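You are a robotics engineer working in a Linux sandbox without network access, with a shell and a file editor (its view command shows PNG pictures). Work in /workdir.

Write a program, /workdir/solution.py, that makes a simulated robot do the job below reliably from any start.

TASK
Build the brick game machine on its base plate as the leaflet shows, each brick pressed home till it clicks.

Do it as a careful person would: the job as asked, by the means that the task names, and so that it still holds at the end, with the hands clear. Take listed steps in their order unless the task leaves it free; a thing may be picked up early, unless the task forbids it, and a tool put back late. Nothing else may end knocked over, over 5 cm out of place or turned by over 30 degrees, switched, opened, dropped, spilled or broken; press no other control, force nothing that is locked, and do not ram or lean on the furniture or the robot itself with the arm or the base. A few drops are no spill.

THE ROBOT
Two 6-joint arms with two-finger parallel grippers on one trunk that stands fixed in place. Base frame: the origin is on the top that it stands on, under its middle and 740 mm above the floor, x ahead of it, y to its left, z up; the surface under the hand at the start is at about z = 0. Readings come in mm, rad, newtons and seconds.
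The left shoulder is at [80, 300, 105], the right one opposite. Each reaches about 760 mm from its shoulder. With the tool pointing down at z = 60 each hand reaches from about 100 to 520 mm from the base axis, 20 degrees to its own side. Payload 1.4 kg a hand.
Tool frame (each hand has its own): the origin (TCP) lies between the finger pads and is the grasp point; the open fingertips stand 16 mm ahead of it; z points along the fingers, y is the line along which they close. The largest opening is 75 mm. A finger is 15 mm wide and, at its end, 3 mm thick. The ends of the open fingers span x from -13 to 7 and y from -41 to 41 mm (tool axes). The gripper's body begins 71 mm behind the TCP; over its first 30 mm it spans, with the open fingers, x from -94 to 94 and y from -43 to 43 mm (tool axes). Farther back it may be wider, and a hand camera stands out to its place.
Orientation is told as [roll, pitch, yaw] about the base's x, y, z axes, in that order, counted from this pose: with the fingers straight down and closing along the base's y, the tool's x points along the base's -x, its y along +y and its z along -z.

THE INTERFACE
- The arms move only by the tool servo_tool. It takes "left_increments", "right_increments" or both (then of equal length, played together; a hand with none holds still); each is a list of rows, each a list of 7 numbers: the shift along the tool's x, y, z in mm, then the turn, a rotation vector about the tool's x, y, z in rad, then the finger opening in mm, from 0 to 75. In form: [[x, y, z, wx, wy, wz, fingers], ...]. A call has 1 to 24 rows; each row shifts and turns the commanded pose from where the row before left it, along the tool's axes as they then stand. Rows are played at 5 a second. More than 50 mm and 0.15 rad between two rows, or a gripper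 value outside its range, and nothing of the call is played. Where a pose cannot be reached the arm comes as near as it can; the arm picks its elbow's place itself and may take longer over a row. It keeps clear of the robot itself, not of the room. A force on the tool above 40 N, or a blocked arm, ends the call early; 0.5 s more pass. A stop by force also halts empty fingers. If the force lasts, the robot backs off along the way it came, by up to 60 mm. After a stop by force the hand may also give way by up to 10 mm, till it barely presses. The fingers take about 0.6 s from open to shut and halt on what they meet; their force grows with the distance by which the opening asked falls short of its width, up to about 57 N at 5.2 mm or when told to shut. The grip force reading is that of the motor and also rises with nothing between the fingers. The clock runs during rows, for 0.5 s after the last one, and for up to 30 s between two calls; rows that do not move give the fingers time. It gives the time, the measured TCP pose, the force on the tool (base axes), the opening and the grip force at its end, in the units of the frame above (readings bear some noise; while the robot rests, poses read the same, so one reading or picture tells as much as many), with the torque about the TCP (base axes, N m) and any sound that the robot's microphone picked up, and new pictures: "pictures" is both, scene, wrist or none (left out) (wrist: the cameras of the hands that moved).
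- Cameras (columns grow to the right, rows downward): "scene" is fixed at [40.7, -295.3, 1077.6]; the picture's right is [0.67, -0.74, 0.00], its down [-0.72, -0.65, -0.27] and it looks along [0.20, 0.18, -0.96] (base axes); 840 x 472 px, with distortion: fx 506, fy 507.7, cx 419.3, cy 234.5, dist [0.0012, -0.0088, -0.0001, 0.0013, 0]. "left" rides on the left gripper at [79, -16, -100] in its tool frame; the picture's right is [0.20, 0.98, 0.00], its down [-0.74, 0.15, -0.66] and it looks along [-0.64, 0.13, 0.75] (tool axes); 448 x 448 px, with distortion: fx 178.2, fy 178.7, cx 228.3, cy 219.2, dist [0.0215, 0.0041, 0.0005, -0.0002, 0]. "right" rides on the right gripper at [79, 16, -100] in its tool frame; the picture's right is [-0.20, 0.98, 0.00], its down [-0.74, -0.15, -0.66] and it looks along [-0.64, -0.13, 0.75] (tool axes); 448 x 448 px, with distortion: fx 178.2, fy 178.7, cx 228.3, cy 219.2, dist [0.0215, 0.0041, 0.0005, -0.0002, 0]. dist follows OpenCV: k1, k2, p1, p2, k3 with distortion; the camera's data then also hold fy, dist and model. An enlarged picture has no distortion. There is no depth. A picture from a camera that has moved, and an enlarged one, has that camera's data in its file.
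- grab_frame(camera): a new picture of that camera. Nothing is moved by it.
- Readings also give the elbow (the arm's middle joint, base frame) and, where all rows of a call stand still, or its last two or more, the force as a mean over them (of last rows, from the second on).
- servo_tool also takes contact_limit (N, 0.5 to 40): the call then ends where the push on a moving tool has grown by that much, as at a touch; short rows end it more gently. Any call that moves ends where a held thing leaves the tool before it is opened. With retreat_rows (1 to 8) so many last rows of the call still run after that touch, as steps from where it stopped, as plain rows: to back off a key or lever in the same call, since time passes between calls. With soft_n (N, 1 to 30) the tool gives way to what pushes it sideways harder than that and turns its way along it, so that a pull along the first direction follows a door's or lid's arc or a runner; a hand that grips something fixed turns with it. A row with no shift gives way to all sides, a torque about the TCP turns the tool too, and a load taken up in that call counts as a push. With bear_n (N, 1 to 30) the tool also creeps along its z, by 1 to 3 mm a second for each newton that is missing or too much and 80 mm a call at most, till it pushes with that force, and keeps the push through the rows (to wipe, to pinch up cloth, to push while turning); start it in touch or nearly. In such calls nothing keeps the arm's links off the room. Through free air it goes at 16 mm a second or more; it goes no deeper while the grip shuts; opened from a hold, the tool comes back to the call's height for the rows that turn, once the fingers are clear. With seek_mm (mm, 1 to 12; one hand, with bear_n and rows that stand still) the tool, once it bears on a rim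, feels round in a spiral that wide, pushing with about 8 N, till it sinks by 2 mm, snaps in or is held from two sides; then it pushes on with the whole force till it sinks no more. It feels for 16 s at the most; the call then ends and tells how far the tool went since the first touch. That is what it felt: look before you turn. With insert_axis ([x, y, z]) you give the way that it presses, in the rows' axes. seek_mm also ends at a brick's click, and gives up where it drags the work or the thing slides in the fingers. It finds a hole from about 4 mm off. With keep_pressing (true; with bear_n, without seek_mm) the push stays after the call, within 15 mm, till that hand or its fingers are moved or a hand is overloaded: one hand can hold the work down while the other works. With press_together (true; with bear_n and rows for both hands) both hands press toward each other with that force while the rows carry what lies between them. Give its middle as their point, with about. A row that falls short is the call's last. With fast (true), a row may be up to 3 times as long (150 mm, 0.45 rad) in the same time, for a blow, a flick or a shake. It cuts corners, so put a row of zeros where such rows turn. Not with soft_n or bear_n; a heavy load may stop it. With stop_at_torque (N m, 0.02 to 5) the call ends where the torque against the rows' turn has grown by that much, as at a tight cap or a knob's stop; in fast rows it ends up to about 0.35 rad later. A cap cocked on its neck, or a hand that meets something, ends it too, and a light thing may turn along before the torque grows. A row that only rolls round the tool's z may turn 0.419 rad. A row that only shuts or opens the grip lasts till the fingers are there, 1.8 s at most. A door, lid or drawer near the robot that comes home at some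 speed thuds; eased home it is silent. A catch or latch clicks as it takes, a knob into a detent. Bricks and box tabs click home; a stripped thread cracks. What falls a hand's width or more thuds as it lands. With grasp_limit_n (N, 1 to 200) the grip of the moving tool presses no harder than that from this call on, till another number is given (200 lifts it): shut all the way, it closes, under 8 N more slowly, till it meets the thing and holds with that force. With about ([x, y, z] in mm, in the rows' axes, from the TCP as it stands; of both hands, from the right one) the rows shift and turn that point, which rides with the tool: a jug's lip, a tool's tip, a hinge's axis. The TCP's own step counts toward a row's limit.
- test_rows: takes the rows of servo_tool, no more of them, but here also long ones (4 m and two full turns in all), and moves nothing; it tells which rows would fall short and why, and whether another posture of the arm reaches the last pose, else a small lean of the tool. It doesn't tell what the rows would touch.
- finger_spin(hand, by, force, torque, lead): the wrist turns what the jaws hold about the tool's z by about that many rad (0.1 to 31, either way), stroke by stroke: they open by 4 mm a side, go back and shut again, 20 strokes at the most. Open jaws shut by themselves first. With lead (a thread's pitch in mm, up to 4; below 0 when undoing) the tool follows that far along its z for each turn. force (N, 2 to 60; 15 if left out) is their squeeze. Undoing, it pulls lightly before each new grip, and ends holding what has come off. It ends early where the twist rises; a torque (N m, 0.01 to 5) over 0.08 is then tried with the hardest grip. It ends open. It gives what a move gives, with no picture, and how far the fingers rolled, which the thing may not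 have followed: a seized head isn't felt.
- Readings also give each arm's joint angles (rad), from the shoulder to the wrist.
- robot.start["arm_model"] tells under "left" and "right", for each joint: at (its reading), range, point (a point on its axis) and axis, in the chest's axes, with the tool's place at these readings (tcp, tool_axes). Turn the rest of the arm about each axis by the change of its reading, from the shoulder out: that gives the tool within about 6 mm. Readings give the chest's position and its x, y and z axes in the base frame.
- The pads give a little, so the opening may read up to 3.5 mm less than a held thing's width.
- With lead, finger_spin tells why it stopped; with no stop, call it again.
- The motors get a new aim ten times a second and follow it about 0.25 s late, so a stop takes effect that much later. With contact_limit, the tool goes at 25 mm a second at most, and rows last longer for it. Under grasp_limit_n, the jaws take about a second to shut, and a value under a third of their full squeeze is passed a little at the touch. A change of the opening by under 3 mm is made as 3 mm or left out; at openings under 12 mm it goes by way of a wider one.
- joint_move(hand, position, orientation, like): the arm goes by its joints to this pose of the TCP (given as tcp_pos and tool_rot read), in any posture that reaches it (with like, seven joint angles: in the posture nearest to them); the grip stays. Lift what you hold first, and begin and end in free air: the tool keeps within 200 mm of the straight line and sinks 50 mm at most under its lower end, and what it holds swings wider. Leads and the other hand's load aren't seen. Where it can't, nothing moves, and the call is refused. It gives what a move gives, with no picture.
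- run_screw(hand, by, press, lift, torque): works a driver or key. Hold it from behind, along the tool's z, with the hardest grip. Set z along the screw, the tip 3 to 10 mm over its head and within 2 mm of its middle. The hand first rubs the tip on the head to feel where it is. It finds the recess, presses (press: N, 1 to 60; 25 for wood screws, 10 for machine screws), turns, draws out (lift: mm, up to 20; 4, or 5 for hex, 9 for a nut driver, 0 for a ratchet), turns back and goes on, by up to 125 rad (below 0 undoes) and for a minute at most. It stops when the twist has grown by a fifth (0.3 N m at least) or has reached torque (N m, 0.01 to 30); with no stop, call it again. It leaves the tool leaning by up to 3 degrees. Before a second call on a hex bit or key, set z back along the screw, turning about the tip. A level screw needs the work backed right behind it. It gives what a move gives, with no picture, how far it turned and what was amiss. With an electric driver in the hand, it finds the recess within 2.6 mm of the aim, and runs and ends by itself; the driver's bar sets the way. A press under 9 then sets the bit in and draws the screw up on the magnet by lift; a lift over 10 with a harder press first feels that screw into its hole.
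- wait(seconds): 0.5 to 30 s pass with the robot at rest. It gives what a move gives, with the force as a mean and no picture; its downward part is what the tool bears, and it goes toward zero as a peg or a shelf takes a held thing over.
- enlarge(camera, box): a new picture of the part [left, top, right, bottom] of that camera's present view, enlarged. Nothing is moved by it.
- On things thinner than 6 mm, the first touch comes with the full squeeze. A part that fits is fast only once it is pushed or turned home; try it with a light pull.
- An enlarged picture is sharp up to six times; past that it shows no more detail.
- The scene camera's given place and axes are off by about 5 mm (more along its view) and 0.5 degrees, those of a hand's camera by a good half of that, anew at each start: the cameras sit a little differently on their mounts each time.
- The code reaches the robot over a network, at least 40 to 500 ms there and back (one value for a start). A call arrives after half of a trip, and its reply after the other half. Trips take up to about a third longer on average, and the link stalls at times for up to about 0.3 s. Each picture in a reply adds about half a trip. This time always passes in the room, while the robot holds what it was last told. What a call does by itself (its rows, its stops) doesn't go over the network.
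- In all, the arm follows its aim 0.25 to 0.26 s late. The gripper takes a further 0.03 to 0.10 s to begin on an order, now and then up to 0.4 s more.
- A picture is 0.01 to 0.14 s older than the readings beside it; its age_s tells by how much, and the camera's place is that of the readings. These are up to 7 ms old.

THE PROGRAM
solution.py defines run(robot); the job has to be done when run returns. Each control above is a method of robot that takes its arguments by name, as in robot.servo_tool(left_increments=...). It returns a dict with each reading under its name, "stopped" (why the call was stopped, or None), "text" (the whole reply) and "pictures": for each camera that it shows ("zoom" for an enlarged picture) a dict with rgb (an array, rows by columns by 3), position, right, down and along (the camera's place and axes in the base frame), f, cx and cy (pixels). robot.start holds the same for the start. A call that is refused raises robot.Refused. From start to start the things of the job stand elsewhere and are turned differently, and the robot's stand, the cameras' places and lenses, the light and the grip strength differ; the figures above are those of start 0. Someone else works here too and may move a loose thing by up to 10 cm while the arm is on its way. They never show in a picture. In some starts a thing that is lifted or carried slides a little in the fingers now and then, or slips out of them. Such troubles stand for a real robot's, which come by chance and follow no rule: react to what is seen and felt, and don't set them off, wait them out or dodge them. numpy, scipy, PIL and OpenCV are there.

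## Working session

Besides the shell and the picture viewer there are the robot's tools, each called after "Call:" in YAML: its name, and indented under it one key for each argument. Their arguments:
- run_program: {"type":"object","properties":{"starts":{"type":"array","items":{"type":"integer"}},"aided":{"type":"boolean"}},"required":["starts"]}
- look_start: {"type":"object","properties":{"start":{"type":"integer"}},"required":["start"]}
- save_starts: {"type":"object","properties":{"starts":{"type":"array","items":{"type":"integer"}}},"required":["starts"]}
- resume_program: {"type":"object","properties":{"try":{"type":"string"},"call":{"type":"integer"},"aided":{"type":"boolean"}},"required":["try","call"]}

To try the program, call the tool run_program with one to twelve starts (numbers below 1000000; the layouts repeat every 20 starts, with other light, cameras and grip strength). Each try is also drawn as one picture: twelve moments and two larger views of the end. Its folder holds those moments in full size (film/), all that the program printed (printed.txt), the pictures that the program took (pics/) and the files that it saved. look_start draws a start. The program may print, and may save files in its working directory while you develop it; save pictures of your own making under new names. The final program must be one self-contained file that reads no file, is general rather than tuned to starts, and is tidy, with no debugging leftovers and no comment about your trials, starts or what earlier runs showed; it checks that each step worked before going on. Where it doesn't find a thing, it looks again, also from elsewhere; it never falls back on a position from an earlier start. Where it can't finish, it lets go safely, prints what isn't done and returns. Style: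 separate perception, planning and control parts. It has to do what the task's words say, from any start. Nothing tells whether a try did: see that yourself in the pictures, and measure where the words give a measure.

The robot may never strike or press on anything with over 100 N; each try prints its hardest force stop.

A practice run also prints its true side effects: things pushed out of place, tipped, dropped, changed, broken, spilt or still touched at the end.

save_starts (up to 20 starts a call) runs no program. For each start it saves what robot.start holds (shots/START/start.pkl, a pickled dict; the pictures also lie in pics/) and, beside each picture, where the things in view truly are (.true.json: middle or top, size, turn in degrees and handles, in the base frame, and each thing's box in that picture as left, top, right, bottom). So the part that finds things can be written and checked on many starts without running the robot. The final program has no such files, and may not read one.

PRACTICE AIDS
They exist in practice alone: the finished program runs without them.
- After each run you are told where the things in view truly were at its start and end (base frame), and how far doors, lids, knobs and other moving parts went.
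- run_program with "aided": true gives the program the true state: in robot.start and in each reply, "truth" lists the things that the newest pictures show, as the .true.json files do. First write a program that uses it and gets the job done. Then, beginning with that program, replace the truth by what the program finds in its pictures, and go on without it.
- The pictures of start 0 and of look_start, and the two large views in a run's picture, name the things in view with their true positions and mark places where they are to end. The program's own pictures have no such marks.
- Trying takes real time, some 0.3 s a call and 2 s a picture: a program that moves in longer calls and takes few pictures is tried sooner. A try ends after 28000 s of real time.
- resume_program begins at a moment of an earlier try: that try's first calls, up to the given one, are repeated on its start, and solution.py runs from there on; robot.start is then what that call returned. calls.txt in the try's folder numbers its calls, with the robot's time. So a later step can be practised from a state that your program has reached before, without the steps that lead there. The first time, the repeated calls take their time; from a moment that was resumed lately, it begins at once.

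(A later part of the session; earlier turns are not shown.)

```bash
cd /workdir && cat src/33_world.py src/35_find.py
```

```text
# =============================================================================
# What is known of the table
# =============================================================================

def block(frame, low, high):
    """A box as its middle's pose and its half sizes."""
    low, high = np.array(low, float), np.array(high, float)
    return frame @ shift((low + high) / 2), (high - low) / 2


def solids(blocks):
    return [Solid(box(-half, half)).moved(frame) for frame, half in blocks]


@dataclass
class Rest:
    """A way to lie on a level top."""
    frame: np.ndarray  # with the thing's centre at the origin
    height: float      # of the centre
    headings: list     # turns about the vertical in which it looks different
    rarity: float


class Shape:
    """Joined parts: a single piece, or the model as far as it is built."""

    def __init__(self, parts):
        self.parts, self.kind = parts, parts[0].kind
        self.outline = Outline.of_parts(parts)
        self.extremes = np.concatenate([apply(part.frame, part.kind.extremes) for part in parts])
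        self.extremes = self.extremes[ConvexHull(self.extremes).vertices]
        self.centre = (self.extremes.min(0) + self.extremes.max(0)) / 2
        self.blocks, self.lumps = [], []
        stud = np.r_[ring(10) * STUD_RADIUS, ring(10) * STUD_RADIUS + STUD_HEIGHT * Z]
        for part in parts:
            corners, studs, radius = part.kind.solid.corners, part.kind.studs, STUD_RADIUS * (X + Y)
            self.blocks += [block(part.frame, corners.min(0), corners.max(0)),
                            block(part.frame, studs.min(0) - radius, studs.max(0) + radius + STUD_HEIGHT * Z)]
            self.lumps += [apply(part.frame, lump) for lump in (corners, *(studs[:, None] + stud))]
        self.rests = [self._rest(ORIGIN, self.kind.symmetry if len(parts) == 1 else 1, 0)]
        if self.kind is not BASE_PLATE:
            self.rests.append(self._rest(np.pi * X, self.kind.symmetry, 0.12))
        self.all_rests = list(self.rests)
        if self.kind.height == BRICK_HEIGHT:
            sides = [self._rest(np.pi / 2 * side, 1, 0.04) for side in (X, Y, -X, -Y, 1.5 * X)]
            self.rests += sides[:{1: 5, 2: 2}.get(self.kind.symmetry, 1)]
            self.all_rests += sides[:4]

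    def _rest(self, tipping, symmetry, rarity):
        frame = turn(tipping) @ shift(-self.centre)
        headings = np.linspace(0, 2 * np.pi / symmetry, {1: 28, 2: 14, 4: 12}.get(symmetry, 1), endpoint=False)
        return Rest(frame, -apply(frame, self.extremes)[:, 2].min(), headings, rarity)


@functools.cache
def piece_shape(kind):
    return Shape([Part(kind, pose())])


def lookalikes(kind):
    """The shapes of all pieces that have this kind's colour."""
    return [piece_shape(other) for other in KIT if other.colour == kind.colour]


@functools.cache
def model_shape(count):
    return Shape(LEAFLET[:count])


@dataclass(eq=False)
class Thing:
    shape: Shape
    frame: np.ndarray
    score: float = 0.0

    @property
    def kind(self):
        return self.shape.kind

    @property
    def centre(self):
        return apply(self.frame, self.shape.centre)

    @property
    def extremes(self):
        return apply(self.frame, self.shape.extremes)

    @property
    def footprint(self):
        return cv2.convexHull(np.float32(self.extremes[:, :2]))

    @property
    def blocks(self):
        return [(self.frame @ frame, half) for frame, half in self.shape.blocks]

    def coincides(self, other, reach):
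        """Whether the two are likely one and the same, or cannot both be there."""
        overlap, _ = cv2.intersectConvexConvex(self.footprint, other.footprint)
        if overlap > 0.4 * min(cv2.contourArea(self.footprint), cv2.contourArea(other.footprint)):
            return True
        return self.kind.look == other.kind.look and norm((self.centre - other.centre)[:2]) < reach


@dataclass
class Board:
    """The board that the work lies on; its sides run along the table's."""
    low: np.ndarray
    high: np.ndarray

    def inside(self, points):
        """How far within its edges the points lie."""
        return np.minimum(points[..., :2] - self.low, self.high - points[..., :2]).min(-1)

    def height(self, points):
        return BOARD_HEIGHT * (self.inside(points) > 0)

    def before_leaflet(self, point):
        """Below 0 for a point where the leaflet stands."""
        return max(self.high[0] + 25 - point[0], abs(point[1] - (self.low[1] + self.high[1]) / 2) - 330)

    def supports(self, point):
        """Height and lean of what may bear a piece near this point: board, table or the board's edge."""
        depths = np.r_[point[:2] - self.low, self.high - point[:2]]
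        options = [(BOARD_HEIGHT, ORIGIN)] * int(depths.min() > -15) + [(0.0, ORIGIN)] * int(depths.min() < 10)
        for depth, axis in zip(depths, (-Y, X, Y, -X)):
            if depth < 15 and depths.min() > -45:
                options += [(0.6 * BOARD_HEIGHT, axis * angle) for angle in (0.2, 0.38)]
        return options


@dataclass
class World:
    board: Board = None
    model: Thing = None
    pieces: list = field(default_factory=list)

    @property
    def things(self):
        return self.pieces + [self.model] * (self.model is not None)


# =============================================================================
# Perception: finding the board and the things on the table
# =============================================================================

def chroma(picture):
    """Logarithms of brightness, of red over green and of blue over green."""
    red, green, blue = np.log(picture.smooth + 8).transpose(2, 0, 1)
    return green, red - green, blue - green


def morph(mask, operation, width):
    if width > 25:
        small = cv2.resize(np.float32(mask), None, fx=0.5, fy=0.5, interpolation=cv2.INTER_AREA) > 0.4
        return cv2.resize(np.float32(morph(small, operation, width / 2)), mask.shape[::-1]) > 0.5
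    disc = cv2.getStructuringElement(cv2.MORPH_ELLIPSE, (max(3, int(width) | 1),) * 2)
    return cv2.morphologyEx(mask.astype(np.uint8), operation, disc) > 0


def colour_masks(picture, hidden, scale):
    """Where each colour shows. Neutral pieces stand out from table and board by their shade or their studs."""
    light, red, blue = chroma(picture)
    tint = red + 0.52 * blue - 0.045
    tint -= np.median(np.append(tint[np.abs(tint) < 0.14], 0))
    yellow = (blue < -0.62) & (red < 0.75)
    rosy = (tint > 0.13) & ~morph(yellow, cv2.MORPH_DILATE, 2 * scale)
    purple = morph(morph(rosy & (blue > 0.45 * red), cv2.MORPH_OPEN, 3), cv2.MORPH_DILATE, 30 * scale)
    purple &= rosy & ((red < 0.75) | (blue > 0.45 * red))
    masks = {"purple": purple, "red": rosy & ~purple, "teal": (tint < -0.13) & (red < 0.05), "yellow": yellow}
    masks = {colour: morph(morph(mask, cv2.MORPH_OPEN, 3), cv2.MORPH_CLOSE, 6 * scale) for colour, mask in masks.items()}
    vivid = np.any(list(masks.values()), 0)
    rough = cv2.morphologyEx(light, cv2.MORPH_GRADIENT, np.ones((max(3, int(2 * scale)),) * 2)) > 0.16
    bright = light > np.percentile(light, 50)
    dimness = np.median(light[bright]) - light
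    cool = red - blue < np.percentile((red - blue)[bright], 85) - 0.22
    free = ~morph(vivid, cv2.MORPH_DILATE, 4 * scale) & ~hidden
    for colour, shade in (("black", dimness > 1.05), ("white", False), ("grey", cool & (dimness > 0.2))):
        solid = morph(morph((rough | shade) & free, cv2.MORPH_CLOSE, 12 * scale), cv2.MORPH_OPEN, 8 * scale)
        masks[colour] = morph(solid, cv2.MORPH_ERODE, 2 * scale) & ~vivid
    masks["grey"] = morph(morph(masks["grey"], cv2.MORPH_CLOSE, 20 * scale), cv2.MORPH_OPEN, 14 * scale)
    return masks


def find_board(pictures, cell=3.0):
    """The place of the board's rectangle where the colour turns warmest across its edges."""
    corner = np.array([0.0, -900.0])
    grid = np.moveaxis(np.mgrid[0:700 / cell, 0:1800 / cell], 0, -1) * cell + corner
    grid = np.dstack([grid, np.full(grid.shape[:2], BOARD_HEIGHT)])
    votes = np.zeros(grid.shape[:2], np.float32)
    for picture in pictures:
        light, red, blue = chroma(picture)
        plain = (light > np.median(light) - 0.4) & (np.abs(red + 0.52 * blue) < 0.2) & (blue > -0.55)
        pixels = picture.project(apply(inverse(picture.frame), grid))
        weight = np.float32(picture.contains(pixels) & (sample(np.float32(plain), pixels) > 0.5))
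        warmth = sample(red - blue, pixels) * weight
        votes += warmth - weight * cv2.blur(warmth, (11, 11)) / (cv2.blur(weight, (11, 11)) + 1e-6)
    shape = np.pad(np.ones(np.round(BOARD_SIZE / cell).astype(int), np.float32), 6)
    match = cv2.matchTemplate(votes, shape - cv2.blur(shape, (11, 11)), cv2.TM_CCORR)
    low = corner + (np.array(np.unravel_index(match.argmax(), match.shape)) + 5.5) * cell
    return Board(low, low + BOARD_SIZE)


class Finder:
    """Finds things in a picture: patches of colour suggest poses, and the edges decide among them."""

    def __init__(self, picture, board, obstacles=()):
        self.picture, self.board, self.to_camera = picture, board, inverse(picture.frame)
        self.screens = picture.screens + [solid.moved(self.to_camera) for solid in obstacles]
        coarse = np.moveaxis(np.mgrid[2:picture.size[1]:4, 2:picture.size[0]:4][::-1], 0, -1)
        ground = apply(self.to_camera, picture.on_level(coarse.reshape(-1, 2), 0))
        hidden = np.any([solid.blocks(ground, ORIGIN, 2) for solid in self.screens], 0) | (norm(ground) > 700)
        self.hidden = cv2.resize(np.uint8(hidden).reshape(coarse.shape[:2]), picture.size) > 0
        self.masks = colour_masks(picture, self.hidden, self.scale(picture.on_level(picture.size / 2, BOARD_HEIGHT)))

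    def scale(self, point):
        return self.picture.f / np.clip(apply(self.to_camera, point)[2], 60, 600)

    def pixels(self, frame, points):
        return self.picture.project(apply(self.to_camera @ frame, points))

    def silhouette(self, thing, margin=0):
        image = np.zeros(self.hidden.shape, np.uint8)
        for corners in thing.shape.lumps:
            cv2.fillConvexPoly(image, cv2.convexHull(np.int32(self.pixels(thing.frame, corners) * 4)), 1, shift=2)
        return morph(image, cv2.MORPH_DILATE, 2 * margin * self.scale(thing.centre)) if margin else image > 0

    def mask(self, shape):
        return np.any([self.masks[part.kind.colour] for part in shape.parts], 0) & ~self.hidden

    def find(self, shapes, about=None):
        """All things of these shapes, which share their colours; about limits the heading."""
        left, found = self.mask(shapes[0]), []
        while True:
            count, labels, stats, _ = cv2.connectedComponentsWithStats(np.uint8(morph(left, cv2.MORPH_OPEN, 5)))
            if count == 1:
                return found
            index = 1 + stats[1:, cv2.CC_STAT_AREA].argmax()
            patch = labels == index
            thing = self._identify(shapes, patch, about)
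            if thing and self.silhouette(thing).sum() < 0.7 * patch.sum():
                thing = self._identify(shapes, patch & self.silhouette(thing, 5), about) or thing
                thing.score -= 0.15 * self._cut_off(patch)
            if thing is None:
                left &= ~patch
            else:
                found.append(thing)
                left &= ~self.silhouette(thing, 2.5)

    def _cut_off(self, patch):
        return np.pad(self.hidden[1:-1, 1:-1], 1, constant_values=True)[morph(patch, cv2.MORPH_DILATE, 3)].any()

    def _guesses(self, shapes, middle, about):
        """Ways that a thing may rest with its centre at the pixel."""
        for shape in shapes:
            supports = self.board.supports(self.picture.on_level(middle, 15)) if self.board else [(BOARD_HEIGHT, ORIGIN)]
            for rest, (level, lean) in itertools.product(shape.rests, supports):
                place = shift(self.picture.on_level(middle, level + rest.height)) @ turn(lean)
                for angle in rest.headings if about is None else about + np.arange(-0.7, 0.75, 0.1):
                    yield shape, rest, level, place @ turn(Z * angle) @ rest.frame

    def _ranked(self, shapes, patch, middle, about):
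        """The guesses, each slid to where it covers the patch best; the best of each sort comes first."""
        shrink = min(1.0, 28 / np.sqrt(patch.sum()))
        left, top, width, height = cv2.boundingRect(np.uint8(patch))
        border = 30 if self._cut_off(patch) else 7
        origin = np.array([left, top]) * shrink - border
        worth = cv2.warpAffine(np.float32(np.where(patch, 1, self.hidden - 1.0)), np.c_[np.eye(2) * shrink, -origin],
                               (int(width * shrink) + 2 * border, int(height * shrink) + 2 * border))
        best = {}
        for shape, rest, level, frame in self._guesses(shapes, middle, about):
            hull = cv2.convexHull(np.float32(self.pixels(frame, shape.extremes) * shrink))[:, 0]
            size = np.ptp(hull, axis=0).astype(int)[::-1] + 2
            if (size > worth.shape).any():
                continue
            stencil = cv2.fillConvexPoly(np.zeros(size, np.float32), np.int32((hull - hull.min(0)) * 4), 1, shift=2)
            _, gain, _, at = cv2.minMaxLoc(cv2.matchTemplate(worth, stencil, cv2.TM_CCORR))
            centre = apply(frame, shape.centre)
            slid = self.picture.on_level(middle + (at + origin - hull.min(0)) / shrink, centre[2])
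            sort = shape, id(rest), level, rest.headings[-1] > 4 and frame[1, 0] + frame[1, 2] > 0
            if gain > best.get(sort, (0,))[0]:
                best[sort] = gain, shape, rest, level, shift(slid - centre) @ frame
        ranked = sorted(best.values(), key=lambda entry: -entry[0] * (1 - entry[2].rarity))
        return [entry[1:] for entry in ranked[:8] if entry[0] > 0.75 * ranked[0][0]]

    def _identify(self, shapes, patch, about):
        spots = self.picture.on_level(np.argwhere(patch)[:, ::-1], 15)
        areas = apply(self.to_camera, spots)[:, 2] ** 3 / self.picture.f ** 2 / self.picture.frame[2, 3]
        place = areas @ spots / areas.sum()
        if not 110 < areas.sum() < 60000 or place[0] < 0 or self.board and self.board.before_leaflet(place) < 0:
            return None
        things = []
        for shape, rest, level, frame in self._ranked(shapes, patch, self.pixels(pose(), place), about):
            tilt = 0.05 if self.board is None else 0.12 if 0 < level < BOARD_HEIGHT else 0.012
            covariance = spread([3, 3, 2 if self.board else 12], [tilt, tilt, 0.1], shape.centre, frame[:3, :3].T)
            fit = Fitter(self.picture, shape.outline, self.screens).fit(self.to_camera @ frame, covariance, 2)
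            thing = Thing(shape, self.picture.frame @ fit.frame)
            inside, around = self.silhouette(thing), self.silhouette(thing, 5)
            overlap = (inside & patch).sum() / max(1, ((inside | patch & around) & ~self.hidden).sum())
            in_view = self.picture.contains(self.pixels(thing.frame, shape.extremes)).mean()
            in_view *= 1 - (around & self.hidden).sum() / max(1, around.sum())
            off_rest = norm((thing.frame - frame)[2] @ np.c_[np.eye(4, 3) * 0.5 / (tilt + 0.05), [*shape.centre / 5, 1 / 5]])
            studs = 0.15 * (fit.rim_score - 0.7) * (rest.rarity == 0)
            thing.score = (overlap + fit.score) / 2 + studs - rest.rarity - 0.04 * off_rest ** 2 * bool(self.board)
            thing.notes = overlap, fit.score, fit.rim_score, in_view, level
            if overlap > 0.45 and fit.score > 0.3 and self._shade_suits(shape.kind.colour, inside, around):
                things.append((thing, 1 - in_view))
        thing, unseen = max(things, key=lambda entry: entry[0].score - 0.1 * entry[1], default=(None, 0))
        if thing:
            thing.score -= unseen * (0.3 if thing.kind is BASE_PLATE else 0.7)
        return thing

    def _shade_suits(self, colour, inside, around):
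        light = self.picture.smooth[..., 1]
        return colour != "white" or np.percentile(light[inside], 75) > 0.75 * np.median(light[around & ~inside])
```

```bash
cd /workdir && cat src/36_calibrate.py src/50_space.py
```

```text
# =============================================================================
# Perception: calibration from the fingertips and from things seen in several views
# =============================================================================

def mount_from_fingertips(view):
    """The camera's true pose on the tool, and how well the fingertips were matched."""
    mount = view.calibration.mount
    fit = Fitter(view.picture(), Outline.of_fingertips(view.opening)).fit(
        inverse(mount), spread([3, 3, 7], 0.004, TIP * Z, mount[:3, :3]))
    return inverse(fit.frame), fit.score


class Sighting:
    """A thing in one view. It is kept in the camera's axes, so it follows a new calibration."""

    def __init__(self, view, thing):
        self.view, self.shape, self.score = view, thing.shape, thing.score
        self.seen = inverse(view.camera) @ thing.frame

    @property
    def thing(self):
        return Thing(self.shape, self.view.camera @ self.seen, self.score)


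def group_sightings(sightings, reach):
    """The sightings of each thing, the best one first."""
    groups = []
    for sighting in sorted(sightings, key=lambda sighting: -sighting.score):
        thing = sighting.thing
        match = min(groups, key=lambda group: norm(group[0].thing.centre - thing.centre), default=None)
        if match and match[0].thing.coincides(thing, reach) and all(s.view is not sighting.view for s in match):
            match.append(sighting)
        else:
            groups.append([sighting])
    return groups


def calibrate(calibrations, plate_sightings, groups=()):
    """Sets joint offsets and camera mounts so that all views agree on a level base plate and on the pieces' tops."""
    plate = plate_sightings[0].thing.frame
    plate = pose(rot(Z * heading(plate)), [*plate[:2, 3], BOARD_HEIGHT])
    quarters = [turn(Z * np.pi / 2 * np.round((heading(plate) - heading(s.thing.frame)) * 2 / np.pi))
                for s in plate_sightings]
    groups = [group for group in groups if len(group) > 1]
    views = {s.view for s in itertools.chain(plate_sightings, *groups)}

    def adopt(values):
        for calibration, own in zip(calibrations, values[3:].reshape(-1, 12)):
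            calibration.adjust(own)
        return twisted(plate, np.array([values[0], values[1], 0, 0, 0, values[2] / 100]))

    def misfit(values):
        level = adopt(values)
        cameras = {view: view.camera for view in views}
        errors = [twist_between(level, cameras[s.view] @ s.seen @ quarter) / np.repeat([0.7, 0.004], 3)
                  for s, quarter in zip(plate_sightings, quarters)]
        for group in groups:
            tops = np.array([apply(cameras[s.view] @ s.seen, s.shape.kind.height * Z) for s in group])
            rays = unit(tops - [cameras[s.view][:3, 3] for s in group])
            weights = (np.eye(3) - 0.8 * rays[:, None] * rays[..., None]).reshape(-1, 3) / 1.2
            weighted = np.einsum("ij,ij->i", weights, np.repeat(tops, 3, 0))
            errors.append(weights @ np.linalg.solve(weights.T @ weights, weights.T @ weighted) - weighted)
        return np.concatenate([*errors, values[3:]])

    values = least_squares(misfit, np.zeros(3 + 12 * len(calibrations)), method="lm", max_nfev=90).x
    return adopt(least_squares(misfit, values, loss="cauchy", f_scale=2.5, max_nfev=12).x)


# =============================================================================
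# Planning: free space, routes and viewpoints
# =============================================================================

PARKED = np.array([0, -0.25, 1.6, 1.4, np.pi / 2, 0])
HIGHEST_PIECE = 40.0
LEAST_WIDTH = 430.0
LEAST_SLACK = 0.07
SURVEY_BOXES = [(left, 0, left + 216, 216) for left in (0, 116, 232)]


def table_cells(side, near, far):
    """Places in front of the robot that lie between near and far to one side."""
    cells = np.array([(x, side * y, 10.0) for x in range(50, 560, 20) for y in np.arange(near, far, 20)]).reshape(-1, 3)
    feet = (cells[:, 0] < 125) & (np.abs(np.abs(cells[:, 1]) - 300) < 115)
    return cells[~feet & (norm(cells) > 85)]


@functools.cache
def hand_balls(opening, side):
    """Balls (x, y, z, radius) in the tool frame that cover fingers, gripper, camera and wrist."""
    levels, backs, thicknesses = np.array(FINGER_SECTIONS)[::-1].T
    balls = []
    for z in (16, 13, 9, 4, -2, -9, -18, -29, -42, -52):
        back, thickness = np.interp(z, levels, backs), np.interp(z, levels, thicknesses)
        balls += [(x, way * (opening / 2 + y), z, (TIP - z) / 20)
                  for x in np.linspace(back, 6.5, 3 if z > 0 else 6) for y in (0, thickness) for way in (-1, 1)]
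    balls += [(x, y, z, 12) for x in (-86, -58, -30, -2) for y in (-36, -12, 12, 36) for z in (-70, -95)]
    balls += [(-44, 0, z, radius) for z, radius in ((-125, 36), (-166, 46), (-205, 46))]
    balls += [(85, -16 * side, -107, 19), (55, -12 * side, -120, 12), (25, -8 * side, -130, 14)]
    return np.array(balls, float)


def link_balls(chain, q):
    """Balls that cover elbow and forearm; the forearm's tube starts beside the elbow's axis."""
    (_, shoulder, elbow, wrist, *_), axes, _ = chain.skeleton(q)
    corner = wrist - rot(-axes[1] * chain.crook) @ (wrist - elbow) * np.cos(chain.crook)
    return np.c_[[(shoulder + 2 * elbow) / 3, elbow, *np.linspace(corner, wrist, 5)], [42, 55, 48, 38, 38, 38, 50]]


def link_block(start, end, across, radius):
    along = unit(end - start)
    return block(pose(np.c_[np.cross(across, along), across, along], start),
                 [-radius, -radius, 0], [radius, radius, norm(end - start)])


def arm_blocks(chain, q):
    """Upper arm, forearm and hand."""
    points, axes, tool = chain.skeleton(q)
    return [link_block(points[1], points[2], axes[1], 40), link_block(points[2], points[3], axes[1], 40),
            block(tool, [-100, -70, -260], [105, 70, 20])]


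def stand_blocks(arms):
    """The camera pole and the arms' feet."""
    blocks = [block(pose(), [-52, -52, 0], [52, 52, 45]), block(pose(), [-150, -40, 0], [35, 40, 900])]
    for arm in arms:
        foot = shift(arm.chain.base * (X + Y))
        blocks += [block(foot, [-38, -102, 0], [38, 102, 10]), block(foot, [-38, -38, 0], [38, 38, 60]),
                   block(foot, [-52, -52, 60], [56, 52, 140])]
    return blocks


def room_blocks(world, arms):
    """Table, board, the robot's feet, and bounds that keep the hands off the leaflet and the walls."""
    far = 2000
    blocks = stand_blocks(arms)
    if world.board is None:
        blocks.append(block(pose(), [-far] * 3, [far, far, HIGHEST_PIECE]))
        back, right, left = 480, -LEAST_WIDTH, LEAST_WIDTH
    else:
        blocks += [block(pose(), [-far] * 3, [far, far, 0]),
                   block(pose(), [*world.board.low, -far], [*world.board.high, BOARD_HEIGHT])]
        back = world.board.high[0] + 30
        right, left = min(world.board.low[1] - 60, -LEAST_WIDTH), max(world.board.high[1] + 60, LEAST_WIDTH)
    leaflet = shift(back * X) @ turn(0.25 * Y)
    return blocks + [block(leaflet, [0, -far, 0], [far] * 3), block(pose(), [-far, left, 0], [far] * 3),
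                     block(pose(), [-far] * 3, [far, right, far])]


class Blocks:
    """Boxes, stacked for quick measuring."""

    def __init__(self, blocks):
        frames = np.array([frame for frame, _ in blocks])
        self.axes, self.halves = frames[:, :3, :3], np.array([half for _, half in blocks])[:, None]
        self.middles = frames[:, None, :3, 3] @ self.axes

    def distances(self, points):
        beyond = np.abs(points @ self.axes - self.middles) - self.halves
        outside = np.maximum(beyond, 0)
        deepest = np.maximum(np.maximum(beyond[..., 0], beyond[..., 1]), beyond[..., 2])
        return (np.sqrt(np.einsum("bni,bni->bn", outside, outside)) + np.minimum(deepest, 0)).min(0)

    def clearance(self, frame, balls):
        return (self.distances(apply(frame, balls[:, :3])) - balls[:, 3]).min()


class Space:
    """The room that one arm has among the given things, which are widened by a margin."""

    def __init__(self, arm, arms, world, things, margin=0.0):
        self.arm = arm
        blocks = room_blocks(world, arms) + [each for thing in things for each in thing.blocks]
        blocks = [(frame, half + margin * (1 - np.abs(frame[2, :3]))) for frame, half in blocks]
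        for other in arms:
            if other is not arm:
                blocks += arm_blocks(other.chain, PARKED)
        self.blocks = Blocks(blocks)

    def posture(self, tool):
        q = self.arm.calibration.solve(tool)
        return q if self.arm.chain.slack(q) >= LEAST_SLACK else None

    def clearance(self, q, opening, load=np.zeros((0, 3))):
        """The least gap around the hand and the points of its load."""
        balls = np.r_[hand_balls(round(opening), self.arm.side), np.c_[load, np.zeros(len(load))]]
        tool = self.arm.calibration.tool(q)
        own = Blocks(arm_blocks(self.arm.chain, q)[:1]).clearance(self.arm.chain.forward(q), balls)
        return min(self.blocks.clearance(tool, balls), self.blocks.clearance(pose(), link_balls(self.arm.chain, q)), own)

    def route(self, start, goal, opening, load=np.zeros((0, 3))):
        """Postures that lead from start to goal, over things or drawn back where need be."""
        def detours(q):
            lifted = [q + lift * np.array([0, -1, 0.3, 0, 0, 0]) for lift in (0.12, 0.3)]
            drawn_back = np.r_[q[0], PARKED[1:5], q[5]]
            return [[], lifted[:1], lifted[1:], [drawn_back], [lifted[0], drawn_back]]

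        def travel(path):
            return np.r_[0, np.cumsum(norm(np.diff(path, axis=0) * [350, 350, 300, 220, 170, 100]))]

        def shortfall(path):
            marks = travel(path)
            for gone in np.arange(8, marks[-1], 16):
                q = np.array([np.interp(gone, marks, column) for column in path.T])
                wanted = min(14, first + 0.15 * gone, last + 0.15 * (marks[-1] - gone)) - 2
                yield wanted - self.clearance(q, opening, load)

        first, last = (self.clearance(q, opening, load) for q in (start, goal))
        paths = [np.array([start, *out, *back[::-1], goal]) for out in detours(start) for back in detours(goal)]
        for path in sorted(paths, key=lambda path: travel(path)[-1]):
            if all(missing <= 0 for missing in shortfall(path)):
                return list(path[1:])
        return list(min(paths, key=lambda path: sum(max(missing, 0) for missing in shortfall(path)))[1:])

    def viewpoints(self, centre, distance, asides=(0, 0.55, -0.55)):
        """Postures that show a point in the free half of the hand's picture, the steepest view first."""
        mount = self.arm.calibration.mount
        bearing = np.arctan2(*(centre - self.arm.chain.base)[1::-1])
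        tools = [tool_pose(ORIGIN, bearing, lean, sway) @ turn(Z * roll) for lean in np.arange(-1.0, 0.45, 0.2)
                 for sway in np.arange(-0.6, 0.65, 0.2) for roll in np.arange(-2.4, 2.5, 0.6)]
        for aside in asides:
            sight = mount[:3, :3] @ unit(np.array([aside, -0.52, 1]))
            for tool in sorted(tools, key=lambda tool: tool[2, :3] @ sight):
                tool[:3, 3] = centre - tool[:3, :3] @ (mount[:3, 3] + distance * sight)
                q = self.posture(tool) if tool[2, :3] @ sight < -0.5 else None
                if q is not None and self.clearance(q, FULL_OPENING) > 20:
                    yield q

    def cover(self, cells, variant=0):
        """Few postures, each with a box of the hand's picture, that together show the cells from above."""
        arm, lens, random = self.arm, Picture(self.arm.lens, pose()), np.random.default_rng(variant)
        room = Solid(box([-58, -58, 0], [58, 58, 140])).moved(shift(arm.chain.base * (X + Y)))
        fingers = [solid.moved(inverse(arm.calibration.mount)) for solid in finger_solids(FULL_OPENING, 2)]
        shots = []
        for q in random.uniform([-1.3, -0.7, 1.0, 1.2, 0.8, -1.9], [1.7, 0.4, 2.1, 1.45, 2.35, 1.9], (1800, 6)):
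            if arm.chain.forward(q)[2, 3] < 110 or self.clearance(q, FULL_OPENING) < 20:
                continue
            camera = arm.calibration.tool(q) @ arm.calibration.mount
            seen, eye = apply(inverse(camera), cells), camera[:3, 3]
            good = (norm(seen) < 450) & (eye[2] > 0.72 * norm(seen)) & ~room.blocks(cells, eye, 0)
            for finger in fingers:
                good &= ~finger.blocks(seen, ORIGIN, 12)
            pixels, margin = lens.project(seen), 36 * lens.f / np.maximum(seen[:, 2:], 1)
            shots += [(q, area, good & ((pixels - margin > area[:2]) & (pixels + margin < area[2:])).all(1))
                      for area in SURVEY_BOXES]
        shown, chosen = np.array([shot[2] for shot in shots]), []
        while shown.sum(1).max() > 1:
            best = shown.sum(1).argmax()
            chosen.append(shots[best][:2])
            shown = shown[:, ~shown[best]]
        return sorted(chosen, key=lambda shot: (shot[0][5] > 0, shot[0][0] * np.sign(shot[0][5])))

    def diverse_viewpoints(self, centre, count):
        """Views of a point from postures that differ as much as they can."""
        options = []
        for distance in (200, 260, 320, 380):
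            if len(options) < 5 * count:
                options += itertools.islice(self.viewpoints(centre, distance, (-0.2, 0.2)), 300)
        options, chosen = np.array(options), options[:1]
        while len(chosen) < min(count, len(options)):
            chosen.append(options[norm((options[:, None] - chosen) * [2, 2, 2, 2, 2, 1]).min(1).argmax()])
        return sorted(chosen, key=lambda q: q[5])
```

```bash
cd /workdir && cat src/55_grasps.py src/60_arm.py
```

```text
# =============================================================================
# Planning: grasps, and the way of each piece from the table to its place
# =============================================================================

STANDOFF = 42.0
HARDEST_PRESS = 34.0
SET_DOWN_COST = 6.0


@dataclass(eq=False)
class Grasp:
    tool: np.ndarray  # in the piece's frame
    width: float
    facing: int       # the side of the piece that the camera is on
    pitch: float      # lean of the tool about the line along which the fingers close
    on_studs: bool = False

    @property
    def opening(self):
        """For the approach. A grasp of the studs begins with the fingertips on the piece's top."""
        return self.width + 4.4 if self.on_studs else min(FULL_OPENING, self.width + 14)

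    @property
    def release(self):
        return self.width + (2.5 if self.on_studs else 6)


def facings(kind):
    """Index, yaw and gripped width for each side that a piece can be taken from."""
    count = 16 if kind.form == "round" else 4
    for index in range(count):
        if index % 2 or kind.form != "slope":
            yield index, 2 * np.pi * index / count, 2 * kind.half[1 - index % 2]


def tip_corners(tool):
    return apply(tool, [(x, 0, TIP) for x in (FINGER_SECTIONS[0][1], 6.5)])


def engaged_studs(part):
    """The studs that the part is pressed onto, in its own frame."""
    studs = apply(inverse(part.frame), np.concatenate([apply(other.frame, other.kind.studs) for other in LEAFLET]))
    return studs[(np.abs(studs) < [*part.kind.half, 1]).all(1)]


@functools.cache
def building_grasps(part):
    """Grasps from above whose pads lie over the middle of the studs that take the part."""
    kind, load = part.kind, engaged_studs(part).mean(0)
    grasps = []
    for (facing, yaw, width), pitch in itertools.product(facings(kind), np.arange(-0.9, 0.5, 0.15)):
        holds = [(width, 5, 8.5, False) if kind.height == BRICK_HEIGHT else (width, 2, 1.0, False)]
        if len(kind.studs) == 2 and facing % 2 and abs(pitch) < 0.35:
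            holds.append((PITCH + 2 * STUD_RADIUS, 1.5, kind.height + 0.6, True))
        for gripped, pad, lowest, on_studs in holds:
            tool = tool_pose(load, yaw, pitch) @ shift([-0.5, 0, pad - TIP])
            tool[2, 3] += lowest - tip_corners(tool)[:, 2].min()
            grasps.append(Grasp(tool, gripped, facing, pitch, on_studs))
    return grasps


@functools.cache
def moving_grasps(kind):
    """Grasps from all around, with the fingertips short of the faces that the piece may lie on."""
    inner = Solid(box([*-kind.half, 0], [*kind.half, kind.height])).planes
    inner[:, 3] += np.where(np.abs(inner[:, 2]) > 0.5, 1.0 if kind.height == PLATE_HEIGHT else 6.0, 4.0)
    grasps = []
    for (facing, yaw, width), pitch in itertools.product(facings(kind), np.radians(np.arange(-180, 180, 10))):
        tool = tool_pose(kind.centre, yaw, pitch) @ shift([-0.5, 0, 4 - TIP])
        ahead = inner[inner[:, :3] @ tool[:3, 2] > 0.3]
        excess = (tip_corners(tool) @ ahead[:, :3].T + ahead[:, 3]) / (ahead[:, :3] @ tool[:3, 2])
        grasps.append(Grasp(tool @ shift(-Z * max(0, excess.max())), width, facing, pitch))
    return grasps


def equal_poses(kind, frame):
    count = min(kind.symmetry, 16)
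    return [frame @ turn(Z * 2 * np.pi * index / count) for index in range(count)]


def pressing_aim(chain, q, point, force):
    """The joint aims that make a point of the tool press straight down."""
    return q - chain.jacobian(q, point)[2] * force / JOINT_STIFFNESS


@dataclass
class Move:
    """Take a piece, then build it in or, if a spot is given, set it down there."""
    cost: float
    piece: Thing
    arm: object
    grasp: Grasp
    spot: np.ndarray = None


class Planner:
    """Plans for one part of the leaflet in the world as it now stands."""

    def __init__(self, arms, world, part, handicaps):
        self.arms, self.world, self.part, self.kind, self.handicaps = arms, world, part, part.kind, handicaps
        self.exact = {arm: Space(arm, arms, world, world.things) for arm in arms}
        self.building_cost = functools.cache(self._building_cost)

    def seat(self, arm, tool_in_piece, release):
        """Cost and pose of the best of the equal ways to seat a piece that is held like this."""
        space, load = self.exact[arm], engaged_studs(self.part).mean(0)
        best = np.inf, None
        for target in equal_poses(self.kind, self.part.frame):
            tool = self.world.model.frame @ target @ tool_in_piece
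            point = apply(inverse(target @ tool_in_piece) @ self.part.frame, load)
            off_load = norm((apply(tool, point) - apply(tool, (TIP - 4) * Z))[:2])
            q = space.posture(tool)
            if off_load > 6.5 or q is None or space.posture(shift(30 * Z) @ tool) is None:
                continue
            aim = pressing_aim(arm.chain, q, point, HARDEST_PRESS)
            gap = space.clearance(q, release)
            if arm.chain.slack(aim) > 0.03 and gap > 0:
                cost = (norm(arm.chain.jacobian(q, point)[2, 3:]) / 60) ** 2 + 2 / (1 + gap) + off_load / 4
                best = min(best, (cost + 0.15 / arm.chain.slack(q), target), key=lambda option: option[0])
        return best

    def _building_cost(self, arm, grasp):
        return self.seat(arm, grasp.tool, grasp.release)[0] + 3 * grasp.on_studs + (grasp.width > 40)

    def _holds(self, spaces, frame, grasps):
        """The cost of each arm and grasp that can take a piece lying at this pose."""
        costs = {}
        for space, grasp in itertools.product(spaces, grasps):
            tool = frame @ grasp.tool
            if tool[2, 2] > -0.5 or abs(tool[2, 1]) > 0.47 or grasp.on_studs and frame[2, 2] < 0.995:
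                continue
            if self.kind.form == "round" and abs(tool[2, 1]) > 0.2:
                continue
            q, above = space.posture(tool), space.posture(shift(STANDOFF * Z) @ tool)
            if q is None or above is None or space.clearance(q, grasp.opening) < -3:
                continue
            gap = space.clearance(space.arm.calibration.solve(shift(3 * Z) @ tool), grasp.opening)
            if gap > 0.5 and space.clearance(above, grasp.opening) > 3:
                costs[space.arm, grasp] = (4 * (1 + tool[2, 2]) + 6 / (1 + gap) + 0.1 / space.arm.chain.slack(q)
                                           + self.handicaps[space.arm, grasp])
        return costs

    def _direct(self, spaces, piece):
        holds = self._holds(spaces, piece.frame, building_grasps(self.part))
        moves = [Move(cost + self.building_cost(*hold), piece, *hold) for hold, cost in holds.items()]
        return min(moves, key=lambda move: move.cost, default=Move(np.inf, piece, None, None))

    def free_places(self, piece):
        """Level places with room around them: one that both arms reach, and one before each arm."""
        things = [thing for thing in self.world.things if thing is not piece]
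        places = np.concatenate([table_cells(side, 0, 380) for side in HANDS.values()])
        places[:, 2] = self.world.board.height(places)
        places = places[(np.abs(self.world.board.inside(places)) > 52) & (places[:, 0] < self.world.board.high[0])]
        room = Blocks([each for thing in things for each in thing.blocks] + stand_blocks(self.arms)).distances(places)
        merit = np.minimum(room, 85) + 0.4 * np.minimum(norm(places - self.world.model.frame[:3, 3]), 190)
        strain = [0.3 * np.maximum(np.abs(norm(places - arm.chain.base) - 340) - 60, 0) for arm in self.arms]
        return places[sorted({(merit - each).argmax() for each in (np.max(strain, 0), *strain)})]

    def _by_way_of_table(self, spaces, piece, limit):
        """The first move of the cheapest series that sets the piece down, up to three times, until it can be built in."""
        def link(source, target):
            options = [(cost + other_cost + 20 * wrap(grasp.pitch - other.pitch) ** 2, arm, grasp)
                       for (arm, grasp), cost in source.items() for (other_arm, other), other_cost in target.items()
                       if arm is other_arm and grasp.facing == other.facing and abs(wrap(grasp.pitch - other.pitch)) < 0.36]
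            return min(options, key=lambda option: option[0], default=(np.inf, None, None))

        def spots(rests):
            return [shift(place + rest.height * Z) @ turn(Z * angle) @ rest.frame for place in places
                    for rest in rests for angle in np.arange(12) * np.pi / 6]

        def first_move(holds, goals):
            moves = [Move(cost + to_go + SET_DOWN_COST, piece, arm, grasp, spot)
                     for to_go, spot, there in goals for cost, arm, grasp in [link(holds, there)]]
            return min(moves, key=lambda move: move.cost, default=Move(np.inf, piece, None, None))

        places, grasps = self.free_places(piece), moving_grasps(self.kind)
        start = self._holds(spaces, piece.frame, grasps)
        goals = [(self._direct(spaces, Thing(piece.shape, spot)).cost, spot) for spot in spots(piece.shape.rests[:1])]
        goals = [(cost, spot, self._holds(spaces, spot, grasps)) for cost, spot in goals if cost < limit]
        best = first_move(start, goals)
        if start and best.cost == limit == np.inf:
            stops = [(spot, self._holds(spaces, spot, grasps)) for spot in spots(piece.shape.all_rests)]
            for _ in range(2):
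                if best.cost == np.inf:
                    goals = [(first_move(holds, goals).cost, spot, holds) for spot, holds in stops]
                    best = first_move(start, goals)
        return best

    def next_move(self):
        """The best move with any of the pieces of the part's kind, or None."""
        spaces = {piece: [Space(arm, self.arms, self.world, [t for t in self.world.things if t is not piece], 2.0)
                          for arm in self.arms] for piece in self.world.pieces if piece.kind is self.kind}
        moves = sorted((self._direct(spaces[piece], piece) for piece in spaces), key=lambda move: move.cost)
        for move in moves:
            if move.cost > SET_DOWN_COST + 7:
                detour = self._by_way_of_table(spaces[move.piece], move.piece, move.cost - SET_DOWN_COST)
                move = min(move, detour, key=lambda option: option.cost)
            if move.cost < np.inf:
                return move
        return None


def best_heading(arms, world):
    """The base plate's pose, of its four equal ones, in which the parts are easiest to seat."""
    def effort(frame):
        total = 0
        for count, part in enumerate(LEAFLET[1:], 1):
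            planner = Planner(arms, World(world.board, Thing(model_shape(count), frame)), part, None)
            grasps = [grasp for grasp in building_grasps(part) if grasp.facing < 4 and -0.7 < grasp.pitch < 0.2]
            costs = [min(planner.building_cost(arm, grasp) for grasp in grasps) for arm in arms]
            total += min(*costs, 100) + 0.3 * min(max(costs), 10)
        return total - 8 * frame[0, 1]

    return min(equal_poses(BASE_PLATE, world.model.frame), key=effort)


# =============================================================================
# Control: one soft arm with its gripper and camera
# =============================================================================

class Setback(Exception):
    """A step did not work and may be tried anew."""


class Arm:
    """Drives the joints through their friction: each one moves only when its aim is a band ahead of it."""

    BAND = np.array([7, 25, 21, 22, 18, 18]) * 1e-3
    STIFFNESS = np.array([80, 80, 80, 10, 10, 10]) * 1e3

    def __init__(self, robot, hand):
        self.robot, self.hand, self.side = robot, hand, HANDS[hand]
        self.chain = Chain(robot.start["arm_model"][hand], np.round(robot.start["chest position"]), self.side)
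        self.lens = robot.start["pictures"][hand]
        self._read(robot.start)
        self.aim = self.q.copy()
        self.home = self.q.copy()
        self.push = np.zeros(6)
        self.droop = np.zeros(6)
        self.fingers = FULL_OPENING
        self.calibration = Calibration(self.chain, inverse(self.chain.forward(self.q)) @ camera_frame(self.lens))

    def _read(self, reply):
        self.reply = reply
        angles = np.array(reply[f"{self.hand}_joint angles"])[MOVING_JOINTS]
        implied = self.chain.solve(tool_pose(reply[f"{self.hand}_tcp_pos"], *reply[f"{self.hand}_tool_rot"][::-1]))
        agree = implied is not None and np.abs(implied - angles).max() < 0.01
        self.q = (angles + implied) / 2 if agree else angles
        self.opening = reply[f"{self.hand}_gripper_width"]

    @property
    def tool(self):
        return self.calibration.tool(self.q, self.push)

    @property
    def camera(self):
        return self.tool @ self.calibration.mount

    def play(self, aims, step=45.0, **options):
        """Sends joint aims, one to a row unless they lie more than a step apart."""
        aims = self._paced(aims, step)
        for first in range(0, len(aims), 24):
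            poses = [self.chain.forward(q) for q in [self.aim, *aims[first:first + 24]]]
            rows = [[*twist_between(a, b).tolist(), float(self.fingers)] for a, b in zip(poses, poses[1:])]
            self._read(self.robot.servo_tool(**{f"{self.hand}_increments": rows}, **options))
            self.aim = np.array(aims[first:first + 24][-1])
            if self.reply["stopped"]:
                self.aim = self.q.copy()
                raise Setback(f"the {self.hand} arm was stopped: {self.reply['stopped']}")
            if f"{self.hand} hand out of reach" in self.reply["text"]:
                self._reset_aim()
                raise Setback(f"the {self.hand} arm fell short of its aim")

    def _reset_aim(self):
        self.aim = self.q.copy()
        self._read(self.robot.joint_move(hand=self.hand, position=self.reply[f"{self.hand}_tcp_pos"],
                                         orientation=self.reply[f"{self.hand}_tool_rot"]))

    def _paced(self, aims, step):
        """The aims with as many between them as keeps each row within the step."""
        result, last = [], self.aim
        for aim in aims:
            for count in itertools.count(1):
                between = np.linspace(last, aim, count + 1)
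                poses = [self.chain.forward(q) for q in between]
                twists = np.array([twist_between(a, b) for a, b in zip(poses, poses[1:])])
                if norm(twists[:, :3]).max() <= step and norm(twists[:, 3:]).max() <= 0.14:
                    break
            result += list(between[1:])
            last = aim
        return result

    def follow(self, path, step=45.0):
        """Takes the joints along a path, each aim leading its joint by the friction band."""
        aims, last = [], self.q
        for q in path:
            lead = np.clip((q - last) / 0.004, -1, 1)
            self.push = np.where(np.abs(lead) > 0.9, lead, self.push)
            aims.append(q - self.droop + 0.85 * self.BAND * lead)
            last = q
        self.play(aims, step)

    def settle(self, q, joints=np.ones(6)):
        """Rocks the joints with a fading swing, which leaves them in the middle of their bands."""
        swings = np.linspace(1.4, 0.65, 12) * (-1) ** np.arange(12)
        pattern = self.BAND * [1, 1, -1, 1, 1, 1] * joints
        q = np.where(joints, q, self.q)
        self.play([q - self.droop + swing * pattern for swing in [*swings, 0]])
        self.push = self.push * (1 - joints)

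    def grip(self, opening, **options):
        self.fingers = opening
        self.play([self.aim] * 2, **options)

    def look(self, points, margin=12.0):
        """An enlarged picture of the hand camera that shows the given points of the base frame."""
        seen = apply(inverse(self.camera), points)
        flat = seen[:, :2] / np.maximum(seen[:, 2:], 30)
        flat *= 1 + self.lens["dist"][0] * (flat ** 2).sum(1, keepdims=True)
        size = np.array(self.lens["rgb"].shape[1::-1])
        pixels = np.clip(flat * self.lens["f"] + [self.lens["cx"], self.lens["cy"]], 0, size)
        side = int(np.clip(np.ptp(pixels, axis=0).max() + 2 * margin, size.min() / 5, size.min()))
        left, top = np.clip((pixels.min(0) + pixels.max(0) - side) / 2, 0, size - side).astype(int).tolist()
        picture = Picture(self.robot.enlarge(camera=self.hand, box=[left, top, left + side, top + side])["pictures"]["zoom"])
        picture.frame = self.camera
        return picture

    def screens(self):
        """The fingers in the camera's axes."""
        return [solid.moved(inverse(self.calibration.mount)) for solid in finger_solids(self.opening)]
```

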